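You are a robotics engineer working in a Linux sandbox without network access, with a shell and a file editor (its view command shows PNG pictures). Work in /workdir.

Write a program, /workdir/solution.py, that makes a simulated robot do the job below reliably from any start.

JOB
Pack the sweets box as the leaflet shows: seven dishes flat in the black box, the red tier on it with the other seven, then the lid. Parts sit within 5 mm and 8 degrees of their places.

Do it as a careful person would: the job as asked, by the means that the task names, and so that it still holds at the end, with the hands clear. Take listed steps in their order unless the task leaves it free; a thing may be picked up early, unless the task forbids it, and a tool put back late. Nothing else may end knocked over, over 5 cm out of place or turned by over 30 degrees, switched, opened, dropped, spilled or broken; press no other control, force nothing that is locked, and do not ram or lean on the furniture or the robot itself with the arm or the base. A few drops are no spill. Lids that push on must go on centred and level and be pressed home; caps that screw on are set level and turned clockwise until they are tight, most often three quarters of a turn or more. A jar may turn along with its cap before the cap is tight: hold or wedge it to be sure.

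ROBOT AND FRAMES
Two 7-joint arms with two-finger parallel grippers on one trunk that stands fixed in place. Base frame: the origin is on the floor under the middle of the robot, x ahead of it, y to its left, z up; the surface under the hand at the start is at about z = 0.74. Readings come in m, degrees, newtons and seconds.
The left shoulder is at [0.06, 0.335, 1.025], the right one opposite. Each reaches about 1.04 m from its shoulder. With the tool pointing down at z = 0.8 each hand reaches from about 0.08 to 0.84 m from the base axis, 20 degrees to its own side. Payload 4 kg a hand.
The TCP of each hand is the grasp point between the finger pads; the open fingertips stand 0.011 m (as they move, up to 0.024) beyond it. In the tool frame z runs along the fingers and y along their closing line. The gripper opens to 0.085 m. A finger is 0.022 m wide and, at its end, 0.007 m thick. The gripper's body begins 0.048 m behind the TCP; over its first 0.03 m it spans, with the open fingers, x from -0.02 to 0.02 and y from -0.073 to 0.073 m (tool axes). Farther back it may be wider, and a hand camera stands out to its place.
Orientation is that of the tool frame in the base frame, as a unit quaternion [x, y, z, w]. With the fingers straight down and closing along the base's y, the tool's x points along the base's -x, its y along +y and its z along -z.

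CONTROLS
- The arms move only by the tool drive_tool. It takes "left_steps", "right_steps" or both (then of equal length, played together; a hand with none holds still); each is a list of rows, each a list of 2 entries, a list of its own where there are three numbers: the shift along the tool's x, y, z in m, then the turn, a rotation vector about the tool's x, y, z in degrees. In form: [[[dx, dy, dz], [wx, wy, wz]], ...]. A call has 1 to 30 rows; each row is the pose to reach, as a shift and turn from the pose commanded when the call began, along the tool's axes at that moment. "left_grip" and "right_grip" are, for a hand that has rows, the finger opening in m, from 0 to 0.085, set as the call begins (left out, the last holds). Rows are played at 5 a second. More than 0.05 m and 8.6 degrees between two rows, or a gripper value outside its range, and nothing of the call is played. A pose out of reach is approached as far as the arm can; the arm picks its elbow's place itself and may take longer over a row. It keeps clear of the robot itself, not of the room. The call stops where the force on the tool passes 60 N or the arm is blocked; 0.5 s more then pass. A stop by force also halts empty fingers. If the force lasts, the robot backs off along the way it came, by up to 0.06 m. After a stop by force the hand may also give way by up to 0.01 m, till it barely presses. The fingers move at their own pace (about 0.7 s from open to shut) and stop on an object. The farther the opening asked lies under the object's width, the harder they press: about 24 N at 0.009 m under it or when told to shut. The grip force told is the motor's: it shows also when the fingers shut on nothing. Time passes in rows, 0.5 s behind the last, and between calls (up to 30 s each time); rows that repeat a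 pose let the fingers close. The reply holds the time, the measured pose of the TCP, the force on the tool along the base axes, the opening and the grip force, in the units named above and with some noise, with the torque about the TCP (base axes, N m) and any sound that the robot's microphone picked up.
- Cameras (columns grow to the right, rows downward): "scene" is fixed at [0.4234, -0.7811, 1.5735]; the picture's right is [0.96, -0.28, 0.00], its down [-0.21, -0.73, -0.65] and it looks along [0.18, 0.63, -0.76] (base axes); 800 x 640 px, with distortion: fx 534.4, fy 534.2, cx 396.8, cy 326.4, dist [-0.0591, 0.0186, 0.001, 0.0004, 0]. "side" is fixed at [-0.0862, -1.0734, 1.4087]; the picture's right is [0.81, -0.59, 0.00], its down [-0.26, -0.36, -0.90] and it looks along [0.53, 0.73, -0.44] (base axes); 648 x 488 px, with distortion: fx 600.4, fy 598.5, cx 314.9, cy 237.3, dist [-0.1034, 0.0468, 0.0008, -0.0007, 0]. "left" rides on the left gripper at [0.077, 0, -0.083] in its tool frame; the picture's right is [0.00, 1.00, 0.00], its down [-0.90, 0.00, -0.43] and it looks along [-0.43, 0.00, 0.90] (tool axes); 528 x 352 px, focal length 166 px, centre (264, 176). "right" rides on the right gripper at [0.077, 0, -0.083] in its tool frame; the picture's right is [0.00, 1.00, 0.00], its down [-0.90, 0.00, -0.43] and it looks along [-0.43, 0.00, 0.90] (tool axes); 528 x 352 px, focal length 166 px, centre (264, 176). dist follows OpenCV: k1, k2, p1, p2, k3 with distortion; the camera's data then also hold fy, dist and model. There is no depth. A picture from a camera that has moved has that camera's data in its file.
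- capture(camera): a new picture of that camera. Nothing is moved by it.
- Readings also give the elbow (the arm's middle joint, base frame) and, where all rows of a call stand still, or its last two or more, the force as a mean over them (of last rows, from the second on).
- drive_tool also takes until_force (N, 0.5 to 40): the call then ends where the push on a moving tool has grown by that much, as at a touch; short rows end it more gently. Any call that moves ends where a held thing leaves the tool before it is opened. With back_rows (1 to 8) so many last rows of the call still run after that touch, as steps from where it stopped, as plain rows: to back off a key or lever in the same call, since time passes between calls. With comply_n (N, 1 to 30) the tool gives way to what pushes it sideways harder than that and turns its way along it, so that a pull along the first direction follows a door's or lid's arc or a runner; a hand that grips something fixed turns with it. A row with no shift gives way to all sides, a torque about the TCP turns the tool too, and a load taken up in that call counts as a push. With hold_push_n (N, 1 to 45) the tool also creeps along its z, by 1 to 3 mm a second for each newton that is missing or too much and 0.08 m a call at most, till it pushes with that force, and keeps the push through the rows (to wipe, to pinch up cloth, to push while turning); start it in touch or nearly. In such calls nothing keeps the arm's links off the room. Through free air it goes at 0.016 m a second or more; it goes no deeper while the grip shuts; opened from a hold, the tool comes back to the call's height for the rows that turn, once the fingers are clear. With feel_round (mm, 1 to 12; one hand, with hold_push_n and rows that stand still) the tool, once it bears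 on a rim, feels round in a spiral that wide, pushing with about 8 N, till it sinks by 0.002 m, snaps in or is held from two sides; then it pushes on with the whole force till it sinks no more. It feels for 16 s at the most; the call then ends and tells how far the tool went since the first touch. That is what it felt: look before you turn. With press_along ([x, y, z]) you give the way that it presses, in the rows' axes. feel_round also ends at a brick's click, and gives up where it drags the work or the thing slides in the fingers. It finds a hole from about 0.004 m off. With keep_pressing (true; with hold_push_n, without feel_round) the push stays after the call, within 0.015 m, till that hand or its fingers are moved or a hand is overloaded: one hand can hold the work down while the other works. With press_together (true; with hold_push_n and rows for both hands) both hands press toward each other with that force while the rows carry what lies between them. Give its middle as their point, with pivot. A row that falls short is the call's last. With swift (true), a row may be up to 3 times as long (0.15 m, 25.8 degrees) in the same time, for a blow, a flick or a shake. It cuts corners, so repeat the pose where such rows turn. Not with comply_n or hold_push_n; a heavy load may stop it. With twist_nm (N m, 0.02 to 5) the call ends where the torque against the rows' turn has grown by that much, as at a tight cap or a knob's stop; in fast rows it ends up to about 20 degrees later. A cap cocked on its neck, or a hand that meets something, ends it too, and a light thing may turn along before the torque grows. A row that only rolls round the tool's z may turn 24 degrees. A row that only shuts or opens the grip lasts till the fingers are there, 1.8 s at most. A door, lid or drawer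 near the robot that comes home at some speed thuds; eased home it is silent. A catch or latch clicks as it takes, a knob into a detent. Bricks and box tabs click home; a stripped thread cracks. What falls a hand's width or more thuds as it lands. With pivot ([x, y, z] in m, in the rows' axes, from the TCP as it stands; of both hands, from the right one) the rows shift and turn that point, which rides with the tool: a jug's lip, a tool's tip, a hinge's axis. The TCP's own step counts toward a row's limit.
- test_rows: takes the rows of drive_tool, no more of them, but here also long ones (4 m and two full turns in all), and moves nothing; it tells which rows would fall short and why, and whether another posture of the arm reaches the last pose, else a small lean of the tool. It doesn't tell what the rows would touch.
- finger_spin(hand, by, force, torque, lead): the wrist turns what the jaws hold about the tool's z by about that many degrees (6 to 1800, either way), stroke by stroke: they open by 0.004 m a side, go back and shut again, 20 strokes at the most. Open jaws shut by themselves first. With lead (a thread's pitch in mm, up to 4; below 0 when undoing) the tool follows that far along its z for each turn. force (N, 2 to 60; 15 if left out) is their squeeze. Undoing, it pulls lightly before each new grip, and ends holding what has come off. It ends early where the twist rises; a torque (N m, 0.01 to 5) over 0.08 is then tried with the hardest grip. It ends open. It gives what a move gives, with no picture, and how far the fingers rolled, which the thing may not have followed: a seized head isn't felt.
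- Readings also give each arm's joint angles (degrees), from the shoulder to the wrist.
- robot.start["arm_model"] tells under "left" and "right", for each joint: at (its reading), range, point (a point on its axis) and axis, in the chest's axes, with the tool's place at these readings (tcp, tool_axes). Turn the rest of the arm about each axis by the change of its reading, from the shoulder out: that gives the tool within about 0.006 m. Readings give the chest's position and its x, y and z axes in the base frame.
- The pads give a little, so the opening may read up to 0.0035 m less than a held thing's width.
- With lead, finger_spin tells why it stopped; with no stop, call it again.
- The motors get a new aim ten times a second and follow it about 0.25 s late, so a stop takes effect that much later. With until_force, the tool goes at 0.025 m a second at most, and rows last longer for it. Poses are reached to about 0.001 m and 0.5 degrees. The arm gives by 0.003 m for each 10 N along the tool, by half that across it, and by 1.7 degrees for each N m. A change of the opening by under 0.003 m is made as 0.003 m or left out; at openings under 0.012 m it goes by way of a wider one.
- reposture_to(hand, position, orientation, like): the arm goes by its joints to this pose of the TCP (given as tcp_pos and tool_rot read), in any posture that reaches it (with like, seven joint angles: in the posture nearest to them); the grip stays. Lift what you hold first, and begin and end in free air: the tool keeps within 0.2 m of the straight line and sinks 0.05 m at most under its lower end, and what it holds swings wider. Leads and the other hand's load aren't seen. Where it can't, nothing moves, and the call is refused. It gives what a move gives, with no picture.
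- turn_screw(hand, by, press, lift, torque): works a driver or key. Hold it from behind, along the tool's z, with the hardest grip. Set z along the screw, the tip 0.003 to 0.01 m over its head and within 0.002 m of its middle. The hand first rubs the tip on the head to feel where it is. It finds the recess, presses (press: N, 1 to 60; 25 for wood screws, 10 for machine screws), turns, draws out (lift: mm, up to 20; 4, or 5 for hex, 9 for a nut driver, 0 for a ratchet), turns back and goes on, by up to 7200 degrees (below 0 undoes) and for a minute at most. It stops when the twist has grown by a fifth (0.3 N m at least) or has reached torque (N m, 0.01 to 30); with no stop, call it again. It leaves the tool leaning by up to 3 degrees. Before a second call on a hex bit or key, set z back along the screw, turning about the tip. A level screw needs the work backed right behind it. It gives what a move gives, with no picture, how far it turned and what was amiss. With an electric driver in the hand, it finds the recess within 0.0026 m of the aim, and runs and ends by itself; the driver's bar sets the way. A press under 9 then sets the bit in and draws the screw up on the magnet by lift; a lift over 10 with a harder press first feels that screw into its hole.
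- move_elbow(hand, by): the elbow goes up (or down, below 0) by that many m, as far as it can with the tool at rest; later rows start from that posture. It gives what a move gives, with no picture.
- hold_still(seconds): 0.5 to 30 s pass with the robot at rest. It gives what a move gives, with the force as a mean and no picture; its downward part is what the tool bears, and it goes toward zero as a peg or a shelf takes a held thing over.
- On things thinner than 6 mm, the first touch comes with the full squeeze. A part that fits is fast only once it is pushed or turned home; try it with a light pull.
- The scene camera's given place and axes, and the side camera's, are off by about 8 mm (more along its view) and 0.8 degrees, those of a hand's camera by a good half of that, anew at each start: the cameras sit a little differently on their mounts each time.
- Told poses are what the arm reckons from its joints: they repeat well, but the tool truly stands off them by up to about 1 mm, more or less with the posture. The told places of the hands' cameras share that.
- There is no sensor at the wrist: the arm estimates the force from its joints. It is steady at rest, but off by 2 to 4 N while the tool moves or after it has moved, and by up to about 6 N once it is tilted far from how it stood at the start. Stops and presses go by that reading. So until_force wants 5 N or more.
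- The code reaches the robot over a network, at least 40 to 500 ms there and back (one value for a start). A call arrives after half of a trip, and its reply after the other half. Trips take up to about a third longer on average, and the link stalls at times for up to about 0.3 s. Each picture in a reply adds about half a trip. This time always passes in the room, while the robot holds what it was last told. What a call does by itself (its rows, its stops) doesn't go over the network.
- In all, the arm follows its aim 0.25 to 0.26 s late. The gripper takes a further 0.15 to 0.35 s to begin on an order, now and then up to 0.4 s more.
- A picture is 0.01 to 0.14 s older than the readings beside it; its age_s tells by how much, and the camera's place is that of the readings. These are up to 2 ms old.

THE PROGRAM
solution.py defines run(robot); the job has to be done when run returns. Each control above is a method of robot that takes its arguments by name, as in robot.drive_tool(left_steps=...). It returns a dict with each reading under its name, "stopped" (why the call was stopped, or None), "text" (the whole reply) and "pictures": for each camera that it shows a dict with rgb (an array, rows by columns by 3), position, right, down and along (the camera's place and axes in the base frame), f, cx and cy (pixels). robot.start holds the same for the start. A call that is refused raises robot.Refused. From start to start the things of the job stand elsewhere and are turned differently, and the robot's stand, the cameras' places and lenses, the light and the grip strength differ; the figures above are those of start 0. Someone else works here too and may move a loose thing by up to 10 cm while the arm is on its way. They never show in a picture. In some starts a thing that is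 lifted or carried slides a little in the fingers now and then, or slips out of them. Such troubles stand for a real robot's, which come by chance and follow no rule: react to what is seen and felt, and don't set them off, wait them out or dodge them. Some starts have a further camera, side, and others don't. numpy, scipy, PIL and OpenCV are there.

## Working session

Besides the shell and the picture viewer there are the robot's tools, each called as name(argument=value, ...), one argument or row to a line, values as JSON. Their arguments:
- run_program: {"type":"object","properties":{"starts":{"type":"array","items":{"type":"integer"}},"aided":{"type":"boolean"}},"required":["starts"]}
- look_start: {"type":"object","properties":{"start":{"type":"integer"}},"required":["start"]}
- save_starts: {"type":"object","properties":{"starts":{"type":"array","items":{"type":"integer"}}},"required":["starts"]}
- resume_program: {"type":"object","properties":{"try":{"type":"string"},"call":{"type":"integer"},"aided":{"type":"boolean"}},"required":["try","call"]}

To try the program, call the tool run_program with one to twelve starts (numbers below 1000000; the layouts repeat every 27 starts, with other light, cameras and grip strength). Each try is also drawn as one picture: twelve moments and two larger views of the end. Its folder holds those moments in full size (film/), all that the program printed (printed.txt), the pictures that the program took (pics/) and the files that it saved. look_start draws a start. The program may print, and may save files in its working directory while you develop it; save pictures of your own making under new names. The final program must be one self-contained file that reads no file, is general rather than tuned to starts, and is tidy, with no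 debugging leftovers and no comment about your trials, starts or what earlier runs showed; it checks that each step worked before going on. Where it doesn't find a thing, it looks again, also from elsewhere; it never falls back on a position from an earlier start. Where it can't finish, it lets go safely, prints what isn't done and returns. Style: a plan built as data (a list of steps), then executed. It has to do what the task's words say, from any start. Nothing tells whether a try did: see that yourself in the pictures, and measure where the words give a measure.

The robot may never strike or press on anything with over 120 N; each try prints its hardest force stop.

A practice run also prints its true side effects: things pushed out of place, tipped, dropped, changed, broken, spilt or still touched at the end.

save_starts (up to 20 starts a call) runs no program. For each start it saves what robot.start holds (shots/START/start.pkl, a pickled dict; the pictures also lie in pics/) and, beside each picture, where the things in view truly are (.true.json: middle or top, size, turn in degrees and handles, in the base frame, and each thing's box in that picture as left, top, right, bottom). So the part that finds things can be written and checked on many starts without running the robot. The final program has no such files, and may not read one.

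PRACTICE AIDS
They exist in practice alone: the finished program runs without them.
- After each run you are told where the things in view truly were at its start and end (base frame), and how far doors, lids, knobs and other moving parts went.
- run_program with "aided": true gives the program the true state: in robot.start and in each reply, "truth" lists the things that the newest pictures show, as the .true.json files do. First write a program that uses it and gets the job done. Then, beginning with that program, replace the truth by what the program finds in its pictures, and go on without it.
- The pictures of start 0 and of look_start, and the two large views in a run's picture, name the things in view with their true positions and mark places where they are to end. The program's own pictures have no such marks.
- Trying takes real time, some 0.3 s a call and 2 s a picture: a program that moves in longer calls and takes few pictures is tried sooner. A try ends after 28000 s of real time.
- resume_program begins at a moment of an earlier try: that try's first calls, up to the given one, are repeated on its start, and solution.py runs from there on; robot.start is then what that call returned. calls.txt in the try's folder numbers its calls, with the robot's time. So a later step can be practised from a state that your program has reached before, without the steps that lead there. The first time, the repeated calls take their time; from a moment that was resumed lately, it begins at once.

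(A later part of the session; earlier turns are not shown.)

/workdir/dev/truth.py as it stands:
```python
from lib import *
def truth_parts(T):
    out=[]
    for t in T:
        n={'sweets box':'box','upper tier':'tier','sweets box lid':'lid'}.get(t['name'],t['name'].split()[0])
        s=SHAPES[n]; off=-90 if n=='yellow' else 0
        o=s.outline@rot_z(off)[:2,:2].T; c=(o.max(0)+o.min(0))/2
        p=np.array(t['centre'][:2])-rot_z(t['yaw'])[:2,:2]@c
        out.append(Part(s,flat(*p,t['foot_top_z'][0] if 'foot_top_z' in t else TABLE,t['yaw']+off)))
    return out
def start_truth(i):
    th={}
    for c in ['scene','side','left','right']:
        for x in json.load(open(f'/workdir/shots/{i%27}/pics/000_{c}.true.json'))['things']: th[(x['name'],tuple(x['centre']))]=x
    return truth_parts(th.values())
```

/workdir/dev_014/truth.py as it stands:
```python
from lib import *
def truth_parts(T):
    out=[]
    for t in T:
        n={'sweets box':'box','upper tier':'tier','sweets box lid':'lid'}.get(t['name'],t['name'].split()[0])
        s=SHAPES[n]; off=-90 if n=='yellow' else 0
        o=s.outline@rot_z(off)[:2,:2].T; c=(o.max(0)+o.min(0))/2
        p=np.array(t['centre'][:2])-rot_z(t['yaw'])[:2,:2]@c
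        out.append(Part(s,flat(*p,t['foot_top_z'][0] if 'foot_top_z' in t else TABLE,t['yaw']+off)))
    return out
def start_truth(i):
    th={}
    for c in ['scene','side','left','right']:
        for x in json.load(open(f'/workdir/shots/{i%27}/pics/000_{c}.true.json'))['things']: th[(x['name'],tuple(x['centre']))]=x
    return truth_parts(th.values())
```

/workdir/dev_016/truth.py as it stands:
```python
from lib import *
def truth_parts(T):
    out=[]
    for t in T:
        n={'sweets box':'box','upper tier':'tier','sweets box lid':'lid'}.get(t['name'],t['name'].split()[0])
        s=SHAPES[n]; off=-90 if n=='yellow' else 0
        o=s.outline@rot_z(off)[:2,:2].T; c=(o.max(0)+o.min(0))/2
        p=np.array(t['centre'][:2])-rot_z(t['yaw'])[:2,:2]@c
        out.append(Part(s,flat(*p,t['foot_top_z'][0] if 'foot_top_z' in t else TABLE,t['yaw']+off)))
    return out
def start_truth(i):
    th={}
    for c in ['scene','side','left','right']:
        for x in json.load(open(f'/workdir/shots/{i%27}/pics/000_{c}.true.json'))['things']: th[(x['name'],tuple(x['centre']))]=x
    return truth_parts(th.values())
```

```bash
cd /workdir && for f in dev/drops.py tmp/d5.py tmp/d3.py dev/lib.py dev/replay.py dev/calls.py tmp/pl.py tmp/slips.py tmp/ov.py; do echo "=== $f"; cat $f; done; echo; ls dev/p[0-9]*_*.py; sh -c 'echo dev/p[0-9]*_*.py'
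```

```text
=== dev/drops.py
# cases of tumbled dishes
import sys; sys.path.insert(0,'/workdir/dev')
from truth import *
def build():
    out=[]
    for d in sorted(glob.glob('/workdir/runs/*/cases.pkl')):
        run=d.split('/')[-2]; L=load(run); C=pickle.load(open(d,'rb'))
        for c in C['cases']:
            c['run']=run; c['mounts']=C['mounts']; c['pics']=[L[k][2]['pictures'][t[0]] for k,t in zip(c['calls'],c['tools'])]; out.append(c)
    pickle.dump([{**c,'pics':[{**p,'rgb':cv2.imencode('.png',p['rgb'])[1]} for p in c['pics']]} for c in out],open('/workdir/tmp/drops.pkl','wb'))
_D=None
def drops():
    global _D
    if _D is None: _D=pickle.load(open('/workdir/tmp/drops.pkl','rb'))
    return _D
def case(i):
    c=drops()[i]; vs=[]
    for p,(h,tool,w) in zip(c['pics'],c['tools']):
        p={**p,'rgb':cv2.imdecode(p['rgb'],1)}; v=View(p,Mount(c['mounts'][h],True),tool,w); v.rgb=p['rgb']; vs.append(v)
    sc=Scene()
    for p,(n,pose,t) in zip(sc.parts,c['parts']): p.pose=pose; p.tray=None if t is None else sc.parts[t]
    part=sc.parts[c['part']]; part.last=c['last']
    return c,vs,sc,part
def crop(im,c,R,Z):
    x,y=np.int32(np.clip(c,R,[528-R,352-R])); return im[(y-R)*Z:(y+R)*Z,(x-R)*Z:(x+R)*Z].copy()
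if __name__=='__main__':
    build()
    for i,c in enumerate(drops()): print(i,c['run'][4:],c['parts'][c['part']][0],len(c['pics']),c['truth'] and c['truth']['tilt'],end=' | ')
=== tmp/d5.py
import sys; sys.path.insert(0,'/workdir/dev')
from drops import *
cv2.setNumThreads(1)
class R: pass
fn='/workdir/tmp/located.pkl'
def loc(i):
    c,vs,sc,p=case(i); ctr=np.array(c['truth']['centre']) if c['truth'] else np.r_[c['last'][:2,3],0]; ctr[2]=0.765
    return locate(vs,p.shape,obstacles(sc.parts),ctr,0.04 if c['truth'] else 0.2)
def one(i):
    c,vs,sc,p=case(i); p.pose,share=LOC[i]
    if tilt_of(p.pose)<FALLEN or share<0.45: return ''
    n=int(c['run'].split('start')[1]); r=R(); r.start=pickle.load(open(f'/workdir/shots/{n%27}/start.pkl','rb')); arms={Arm(r,h):0 for h in('left','right')}
    spots=table_spots(start_truth(n),sc.box.pose[:2,3]); t=time.time()
    m=plan_righting(arms,p,sc.parts,spots); o='%d %s %.0f %s k%.0f: '%(i,p.name,tilt_of(p.pose),p.middle[:2],heading(p.pose[:2,2]))
    if m: o+='grasp %s rel %.0f lean %.0f -> %.0f res %.0f moved %.0f cost %.1f'%(m.arm.name,np.degrees(np.arcsin(m.grasp[2,0])),180-tilt_of(p.pose@m.grasp),180-tilt_of(m.target@m.grasp),tilt_of(m.target),1000*np.linalg.norm((m.target-p.pose)[:2,3]),m.cost)
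    o+=' (%.1fs)'%(time.time()-t); t=time.time()
    try:
        u=plan_push(arms,p,sc.parts,spots); o+=' push %s %s lean %.0f cost %.1f way %s'%(u.arm.name,'shove' if u.opening>0.02 else 'roll',180-tilt_of(u.tools[0]),u.cost,np.round((u.tools[-1]-u.tools[0])[:3,3]*1000))
    except Trouble as e: o+=' no push'
    return o+' (%.1fs)\n'%(time.time()-t)
if __name__=='__main__':
    from multiprocessing import Pool
    ids=[i for i,c in enumerate(drops()) if not c['truth'] or c['truth']['tilt']>3]
    if not os.path.exists(fn):
        with Pool(2) as P: pickle.dump(dict(zip(ids,P.map(loc,ids,1))),open(fn,'wb'))
    LOC=pickle.load(open(fn,'rb'))
    with Pool(2) as P: print(''.join(P.map(one,ids,1)))
=== tmp/d3.py
import sys; sys.path.insert(0,'/workdir/dev')
from drops import *
cv2.setNumThreads(1)
def wire(v,shape,pose,im,Z,col=(0,255,0)):
    o=Outlines.__new__(Outlines); o.shape=shape; o.eye=v.pose[:3,3]
    for e in o.wires(pose[None])[1]:
        a,b=(v.project(e)[0]+.5)*Z-.5; cv2.line(im,tuple(np.int32(a*16)),tuple(np.int32(b*16)),col,1,cv2.LINE_AA,4)
def one(i):
    c,vs,sc,p=case(i); n=(len(vs)+1)//2; far=vs[:n] if len(vs)>3 else vs; t=time.time()
    pose,share=locate(far,p.shape,obstacles(sc.parts),np.r_[p.last[:2,3],TABLE+0.025],0.26); t=time.time()-t
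    p2,s2=locate(vs,p.shape,obstacles(sc.parts),apply(pose,UP*0.014),0.03)
    T=c['truth']; txt='%d %s n%d tilt %s: %.0f (%.2f) -> %.0f (%.2f) z %.1f  off %s  %.0fs'%(i,p.name,len(vs),T and T['tilt'],tilt_of(pose),share,tilt_of(p2),s2,1000*(min(apply(p2,s.corners)[:,2].min() for s in p.shape.solids)-TABLE),T and '%.0f'%(1000*np.linalg.norm(apply(p2,UP*.02)[:2]-T['centre'][:2])),t)
    v=vs[-1] if len(vs)<3 else vs[-2]; im=cv2.resize(v.rgb,None,fx=2,fy=2,interpolation=cv2.INTER_CUBIC); wire(v,p.shape,p2,im,2,(0,0,255))
    im=crop(im,v.project(apply(p2,UP*.014))[0],64,2); cv2.putText(im,'%d %.0f %.2f'%(i,tilt_of(p2),s2),(4,16),0,0.55,(0,255,0),2)
    return txt,im
if __name__=='__main__':
    from multiprocessing import Pool
    ids=[int(a) for a in sys.argv[1:]] or [i for i,c in enumerate(drops()) if not c['truth'] or c['truth']['tilt']>3]
    with Pool(2) as P: R=P.map(one,ids,1)
    for t,_ in R: print(t)
    mont([im for _,im in R],6,'/workdir/tmp/m1.png')
=== dev/lib.py
import sys,pickle,json,time,os,glob
sys.path.insert(0,'/workdir/dev')
src=''.join(open(f).read() for f in sorted(glob.glob('/workdir/dev/p[0-9]*_*.py')))
open('/workdir/tmp/built.py','w').write(src); sys.path.insert(0,'/workdir/tmp')
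from built import *
import built
from mont import mont
np.set_printoptions(precision=3,suppress=True,linewidth=170)
def draw(view,rgb,parts,scale=3,others=True,grip=False):
    im=cv2.resize(rgb,None,fx=scale,fy=scale,interpolation=cv2.INTER_CUBIC)
    for p in parts:
        if p.pose is None: continue
        oth=[s for q in parts if q is not p and q.pose is not None for s in q.solids()]
        e=Evidence(view,p,oth,3)
        if not len(e.index): continue
        m,w,_=e.match(1.0)
        for u,ww in zip(e.pixels,w):
            cv2.circle(im,(int((u[0]+.5)*scale*16-8),int((u[1]+.5)*scale*16-8)),14,(0,255,255) if ww>0.3 else (255,0,255),-1,cv2.LINE_AA,4)
    if grip:
        for pose,s in [(view.tool@a,b) for a,b in view.fingers]:
            uv,d=view.project(apply(pose,s.corners)); 
            hull=cv2.convexHull(np.int32(np.clip((uv+.5)*scale,-5000,5000))); cv2.polylines(im,[hull],True,(255,255,0),1)
    return im
def load(run):
    L=pickle.load(open(glob.glob(f'/workdir/runs/{run}*/log.pkl')[0],'rb'))
    for l in L:
        for p in (l[2].get('pictures') or {}).values(): p['rgb']=cv2.imdecode(p['rgb'],1)
    return L
def told(r,h): return frame(r[h+'_tcp_pos'],Rotation.from_quat(r[h+'_tool_rot']).as_matrix())
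def mmdeg(d): return np.r_[d[:3]*1000,np.degrees(d[3:])]
def views_of(L):
    M={h:Mount() for h in('left','right')}; out=[]; last=L[0][2]
    for n,kw,r in L:
        if n!='capture' and 'clock' in r: last=r
        for h,p in (r.get('pictures') or {}).items():
            v=View(p,M[h],told(last,h),last[h+'_width']); v.rgb=p['rgb']; v.hand=h; v.truth=r.get('truth'); out.append(v)
    return out,M
built.show=show=lambda a,b: ' '.join('%.1f'%x for x in difference(a,b)*[1e3,1e3,1e3,57.3,57.3,57.3]).join('[]')
=== dev/replay.py
# replay.py RUN: run the code of that run (or, with 'cur', the current code) on the recorded replies
import sys; sys.path.insert(0,'/workdir/dev')
from truth import *
import types
class End(BaseException): pass
class Replay:
    class Refused(Exception): pass
    def __init__(s,L): s.L=L; s.k=0; s.start=L[0][2]
    @property
    def log(s): return s.L[:s.k+1]
    def __getattr__(s,name):
        def call(**kw):
            if s.k+1>=len(s.L): raise End('log over')
            n,k,r=s.L[s.k+1]
            if n!=name or set(k)!=set(kw): raise End(f'diverged at {s.k+1}: {name} {set(kw)} vs {n} {set(k)}')
            s.k+=1
            if 'refused' in r: raise s.Refused(r['refused'])
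            return r
        return call
def module_of(run):
    m=types.ModuleType('sol'); sys.modules['sol']=m
    exec(compile(open(f'/workdir/runs/{run}/solution.py').read(),'sol','exec'),m.__dict__); return m
def states(run):
    """For each capture of the run: what the program believed just before it and just before the next call."""
    fn=f'/workdir/tmp/states_{run}.pkl'
    if os.path.exists(fn): return {**pickle.load(open(fn,'rb')),'old':run<'016'}
    m=module_of(run); R=Replay(load(run)); plan=m.make_plan(); P=m.Packer(R,plan); out={}
    def snap():
        sc=P.scene; ix=lambda p: None if p is None else sc.parts.index(p)
        return dict(parts=[(p.name,None if p.pose is None else p.pose.copy(),ix(p.tray)) for p in sc.parts],held=ix(sc.held))
    ol=m.Arm.look; op=m.Arm.play; last=[None]
    def close():
        if last[0] is not None: out[last[0]]['after']=snap(); last[0]=None
    def look(self):
        close(); b=snap(); v=ol(self); out[R.k]=dict(hand=self.name,tool=self.pose,width=self.width,before=b); last[0]=R.k; return v
    def play(self,*a,**k): close(); return op(self,*a,**k)
    m.Arm.look=look; m.Arm.play=play; m.print=lambda *a,**k: None
    try:
        for s in plan: getattr(P,s.action)(s)
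    except (End,Exception) as e: print('replay ended:',e)
    close()
    res=dict(shots=out,mounts={a.name:a.mount.pose for a in P.arms}); pickle.dump(res,open(fn,'wb')); return res
OLD={'pink':[0,-.002279,0],'purple':[.00265,-.000837,0],'teal':[-.00265,-.000837,0]}
def shot(L,S,k,when='before'):
    """(view, scene) of capture k with the current code."""
    s=S['shots'][k]; pic=L[k][2]['pictures'][s['hand']]
    v=View(pic,Mount(S['mounts'][s['hand']],True),s['tool'],s['width']); v.rgb=pic['rgb']
    sc=Scene()
    for p,(n,pose,t) in zip(sc.parts,s[when]['parts']): p.pose=pose if pose is None or not S.get('old') else pose@frame(OLD.get(n,[0,0,0])); p.tray=None if t is None else sc.parts[t]
    sc.held=None if s[when]['held'] is None else sc.parts[s[when]['held']]
    return v,sc
if __name__=='__main__':
    for run in sys.argv[1:]: S=states(run); print(run,len(S['shots']),{h:mmdeg(difference(m,np.eye(4))) for h,m in S['mounts'].items()})
=== dev/calls.py
import sys; sys.path.insert(0,'/workdir/dev')
from truth import *
np.set_printoptions(precision=1)
L=load(sys.argv[1]); a,b=int(sys.argv[2]),int(sys.argv[3])
for i,(n,kw,r) in enumerate(L):
    if not a<=i<=b: continue
    if n=='capture': print(i,'capture',kw['camera']); continue
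    if 'refused' in r: print(i,n,r); continue
    h=kw.get('hand') or ('left' if 'left_steps' in kw else 'right')
    st=kw.get(h+'_steps',[[[0,0,0],[0,0,0]]])
    print(i,n[:5],h[0],r['clock'],len(st),np.array(st[-1][0])*1000,{k:v for k,v in kw.items() if k in('until_force',h+'_grip')},r[h+'_tcp_pos'],'F',r[h+'_contact_force'],'T',r[h+'_wrist_torque'],'w',r[h+'_width'],(r['stopped'] or '')[:90], [round(j) for j in r[h+'_joint angles']] if len(sys.argv)>4 else '')
=== tmp/pl.py
import sys; sys.path.insert(0,'dev')
from truth import *
class R: pass
for i in range(int(sys.argv[1]),27,2):
    r=R(); r.start=pickle.load(open(f'shots/{i}/start.pkl','rb')); arms=[Arm(r,h) for h in('left','right')]
    parts=start_truth(i); by=lambda n:[p for p in parts if p.name==n]
    box,tier,lid=by('box')[0],by('tier')[0],by('lid')[0]
    box.pose=min(box.turns(box.pose),key=lambda p:abs(wrap(yaw_of(p)+90)))
    spots=table_spots(parts,box.pose[:2,3]); on=flat(0,0,BOX_HEIGHT-FOOT,0)
    steps=[(n,box,p) for n,p in PLACES['box']]+[('tier',box,on)]+[(n,tier,p) for n,p in PLACES['tier'] if n!='orange']+[('lid',tier,flat(0,0,BOX_HEIGHT,0))]
    last=arms[1]; t=time.time(); print(i,end=': ')
    for n,tray,pl in steps:
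        for k in range(3):
            try: m=plan_move({a:0.7*(a is not last) for a in arms},[p for p in by(n) if p.tray is None],tray.pose@pl,parts,spots)
            except Trouble as e: print('FAIL',n,end=' '); break
            last=m.arm; tl=np.degrees(np.arcsin(m.grasp[2,0]))
            print('%s%s %s%.0f/%.1f'%('' if m.final else '*',n[:3],m.arm.name[0].upper(),tl,m.cost),end=' ')
            m.part.pose=m.target
            if m.final: m.part.tray=tray; m.part.pose=tray.pose@pl; break
    print(round(time.time()-t))
=== tmp/slips.py
import sys; sys.path.insert(0,'/workdir/dev')
from truth import *
np.set_printoptions(precision=3)
for run in sys.argv[1:]:
    try: L=load(run)
    except Exception as e: print(run,'no log'); continue
    grips=0; tg=None
    for i,(n,kw,r) in enumerate(L):
        if n!='drive_tool' or 'refused' in r: continue
        h='left' if 'left_steps' in kw else 'right'
        if kw.get(h+'_grip')==0: grips+=1; tg=r['clock']; zg=r[h+'_tcp_pos']; ig=i
        if r['stopped'] and 'left the tool' in r['stopped']:
            print(run,'call',i,'grip#',grips,'calls since',i-ig,'t since grip %.1f'%(r['clock']-tg),'clock',r['clock'],'moved',np.round((np.array(r[h+'_tcp_pos'])-zg)*1000),r['stopped'][:18],'of',len(kw[h+'_steps']), [l for l in r['text'].split('\n') if 'sound' in l])
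    T=[r.get('truth') for n,kw,r in L if r.get('truth')]
    odd={}
    for t in T:
        for x in t:
            if x.get('tilt',0)>8 and 'dish' in x['name']: odd[x['name']]=x
    for x in odd.values(): print('    ',x)
=== tmp/ov.py
# ov.py RUN calls scale cols [when] : overlay beliefs
import sys; sys.path.insert(0,'/workdir/dev')
from replay import *
run=sys.argv[1]; L=load(run); S=states(run); ims=[]
ks=[int(k) for k in sys.argv[2].split(',')]; sc_=float(sys.argv[3]); when=sys.argv[5] if len(sys.argv)>5 else 'after'
gam=float(sys.argv[6]) if len(sys.argv)>6 else 1
for k in ks:
    k=min(S['shots'],key=lambda j:abs(j-k)); v,sc=shot(L,S,k,'after' if when=='raw' else when)
    im=draw(v,np.uint8(255*(v.rgb/255)**gam),[] if when=='raw' else [p for p in sc.known() if not sc.covered(p)],sc_); cv2.putText(im,str(k),(4,20),0,0.7,(0,255,0),2); ims.append(im)
mont(ims,int(sys.argv[4]),'/workdir/tmp/m1.png'); print('ok')

dev/p1_model.py
dev/p2_vision.py
dev/p2z_fallen.py
dev/p3_arm.py
dev/p4_scene.py
dev/p5_moves.py
dev/p5z_rescue.py
dev/p6_job.py
dev/p1_model.py dev/p2_vision.py dev/p2z_fallen.py dev/p3_arm.py dev/p4_scene.py dev/p5_moves.py dev/p5z_rescue.py dev/p6_job.py
```

View /workdir/start0/pics/000_scene.png

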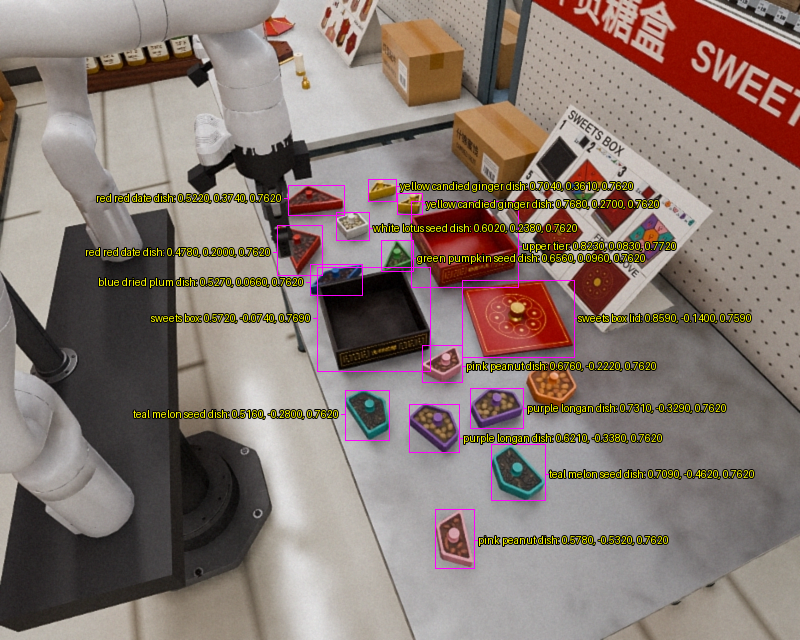

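```bash
cd /workdir && export OMP_NUM_THREADS=1 && python3 tmp/slips.py 013_start2 014_start2 015_start4 016_start2 016_start4 016_start6 2>&1 | cut -c1-260; for r in runs/017*; do echo $r; grep -A1 "share" $r/printed.txt | grep -v "^--" | paste - - | sed 's/\[[^]]*\]//g' | cut -c1-100; done
```

```text
014_start2 call 39 grip# 1 calls since 1 t since grip 2.0 clock 153.9 moved [ 0.  0. 73.] stopped in row 8 ( of 9 []
014_start2 call 365 grip# 15 calls since 1 t since grip 1.5 clock 817.2 moved [-0. -1. 44.] stopped in row 5 ( of 14 []
014_start2 call 405 grip# 18 calls since 1 t since grip 2.9 clock 899.5 moved [  0.   0. 117.] stopped in row 12  of 14 []
016_start2 call 164 grip# 10 calls since 2 t since grip 5.5 clock 409.2 moved [ 49. 119. 128.] stopped in row 7 ( of 12 []
     {'name': 'purple longan dish', 'centre': [0.525, -0.06, 0.761], 'size': [0.06, 0.084, 0.044], 'yaw': 126.0, 'tilt': 143, 'foot_top_z': [0.717, 0.805]}
016_start4 call 150 grip# 9 calls since 1 t since grip 1.7 clock 379.5 moved [ 1.  0. 47.] stopped in row 6 ( of 14 []
016_start4 call 215 grip# 14 calls since 1 t since grip 3.7 clock 544.4 moved [  1.  -0. 129.] stopped in row 14  of 14 []
     {'name': 'pink peanut dish', 'centre': [0.606, -0.457, 0.773], 'size': [0.081, 0.044, 0.044], 'yaw': 116.0, 'tilt': 12, 'foot_top_z': [0.742, 0.804]}
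016_start6 call 207 grip# 13 calls since 1 t since grip 3.0 clock 563.2 moved [  0.   0. 116.] stopped in row 12  of 14 []
     {'name': 'pink peanut dish', 'centre': [0.557, -0.315, 0.762], 'size': [0.081, 0.044, 0.044], 'yaw': 163.0, 'tilt': 90, 'foot_top_z': [0.74, 0.784]}
runs/017_start0
red share 0.0 (0, )  	   upright found True
green share 0.0 (28, )  	   upright found False
blue share 0.55 (0, )  	   upright found True
yellow share 0.0 (0, )  	   upright found True
white share 0.0 (180, )  	   upright found False
purple share 0.0 (0, )  	   upright found True
teal share 0.0 (0, )  	   upright found True
runs/017_start1
green share 0.0 (90, )  	   upright found False
blue share 0.0 (0, )  	   upright found True
yellow share 0.0 (90, )  	   upright found False
white share 0.33 (143, )  	   upright found False
purple share 0.0 (158, )  	   upright found False
teal share 0.0 (0, )  	   upright found True
pink share 0.0 (90, )  	   upright found False
orange share 0.13   	   upright found True
runs/017_start5
red share 0.0 (90, )  	   upright found False
blue share 0.0 (0, )  	   upright found True
yellow share 0.49 (0, )  	   upright found True
white share 0.34 (51, )  	   upright found False
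purple share 0.0 (141, )  	   upright found False
teal share 0.0 (0, )  	   upright found True
orange share 0.0   	   upright found True
runs/017_start7
red share 0.0 (0, )  	   upright found True
green share 0.15 (90, )  	   upright found False
blue share 0.45 (0, )  	   upright found True
yellow share 0.0 (90, )  	   upright found False
white share 0.0 (0, )  	   upright found True
pink share 0.45 (90, )  	   upright found False
orange share 0.53   	   upright found False
runs/017_start8
red share 0.0 (0, )  	   upright found True
green share 0.0 (0, )  	   upright found True
blue share 0.0 (0, )  	   upright found True
yellow share 0.0 (90, )  	   upright found False
white share 0.0 (0, )  	   upright found True
purple share 0.0 (143, )  	   upright found False
teal share 0.0 (90, )  	   upright found False
pink share 0.0 (90, )  	   upright found False
orange share 0.0   	   upright found True
runs/017_start9
red share 0.0 (0, )  	   upright found True
green share 0.0 (0, )  	   upright found True
blue share 0.55 (0, )  	   upright found True
yellow share 0.0 (0, )  	   upright found True
white share 0.45 (90, )  	   upright found False
purple share 0.0 (141, )  	   upright found False
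teal share 0.0 (145, )  	   upright found False
orange share 0.46   	   upright found False
```

```bash
cd /workdir && export OMP_NUM_THREADS=1 && time python3 tmp/d5.py 2>&1 | cut -c1-220
```

```text
1 green 27 [0.616 0.107] k12: grasp left rel 15 lean 12 -> 15 res 0 moved 31 cost 0.6 (0.4s) push right roll lean 25 cost 3.4 way [-16.  -4.  -5.] (1.0s)
4 white 176 [0.625 0.249] k-159:  (1.3s) push left shove lean 0 cost 24.8 way [-62.   0.   0.] (6.6s)
7 green 90 [0.707 0.175] k-167: grasp left rel 61 lean 30 -> 40 res 21 moved 60 cost 2.6 (1.6s) push left shove lean 0 cost 42.8 way [ 47. -40.   0.] (0.7s)
9 yellow 85 [0.807 0.487] k147: grasp left rel 52 lean 33 -> 40 res 12 moved 106 cost 2.1 (0.6s) push left shove lean 20 cost 28.0 way [ 58. -21.   0.] (0.1s)
10 white 144 [0.661 0.248] k-74:  (1.6s) push left roll lean 25 cost 1.7 way [-1. 79. 32.] (0.6s)
11 purple 159 [ 0.743 -0.393] k-58:  (1.1s) push right shove lean 0 cost 29.7 way [-11. -61.   0.] (0.3s)
13 pink 93 [ 0.499 -0.301] k42: grasp right rel 61 lean 32 -> 40 res 21 moved 20 cost 0.7 (1.7s) push right shove lean 0 cost 8.8 way [116. -98.   0.] (1.2s)
15 red 91 [0.502 0.376] k-101: grasp left rel 61 lean 30 -> 40 res 21 moved 93 cost 1.3 (0.6s) push left shove lean 0 cost 7.6 way [  26. -150.    0.] (0.5s)
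18 white 51 [ 0.867 -0.016] k98: grasp left rel 30 lean 35 -> 30 res 0 moved 214 cost 2.7 (0.4s) no push (0.1s)
19 purple 141 [ 0.453 -0.257] k156:  (1.5s) push left roll lean 10 cost 3.4 way [ 62. -50.  30.] (0.3s)
23 green 90 [0.646 0.174] k65: grasp left rel 61 lean 29 -> 40 res 21 moved 15 cost 0.6 (1.6s) push left roll lean 25 cost 0.2 way [-33. -70.   0.] (0.9s)
25 yellow 91 [0.788 0.184] k35:  (0.8s) push left roll lean 24 cost 18.2 way [-63. -44.   2.] (0.2s)
27 pink 90 [ 0.684 -0.381] k85: grasp right rel 61 lean 33 -> 40 res 21 moved 10 cost 0.4 (1.2s) push right roll lean 25 cost 3.2 way [ -6. -67.   5.] (0.4s)
32 yellow 90 [0.764 0.245] k28:  (1.1s) push left roll lean 25 cost 0.3 way [-62. -33.   5.] (0.3s)
34 purple 143 [ 0.429 -0.106] k-110:  (1.7s) push left roll lean 10 cost 2.0 way [24. 67. 27.] (0.8s)
35 teal 90 [ 0.59  -0.256] k156: grasp right rel 52 lean 38 -> 40 res 12 moved 8 cost 1.6 (1.9s) push right roll lean 25 cost 0.5 way [ 65. -30.   3.] (1.6s)
36 pink 88 [ 0.819 -0.461] k67: grasp right rel 70 lean 33 -> 40 res 30 moved 131 cost 1.7 (0.5s) push right shove lean 20 cost 28.4 way [47. 40.  0.] (0.1s)
42 white 78 [0.547 0.039] k-163: grasp left rel 42 lean 36 -> 40 res 2 moved 25 cost 1.5 (1.0s) push left roll lean 25 cost 0.6 way [56. 17. -2.] (1.1s)
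43 purple 141 [ 0.849 -0.391] k-75:  (1.1s) push right shove lean 20 cost 29.6 way [47. 40.  0.] (0.1s)
44 teal 147 [ 0.718 -0.361] k112:  (1.7s) push right roll lean 25 cost 0.2 way [ 26. -65.  27.] (0.5s)
45 orange 157 [ 0.737 -0.296] k-39:  (1.3s) push right shove lean 0 cost 25.0 way [ 31. -54.   0.] (0.8s)

real	0m23.598s
user	0m44.081s
sys	0m1.484s
```

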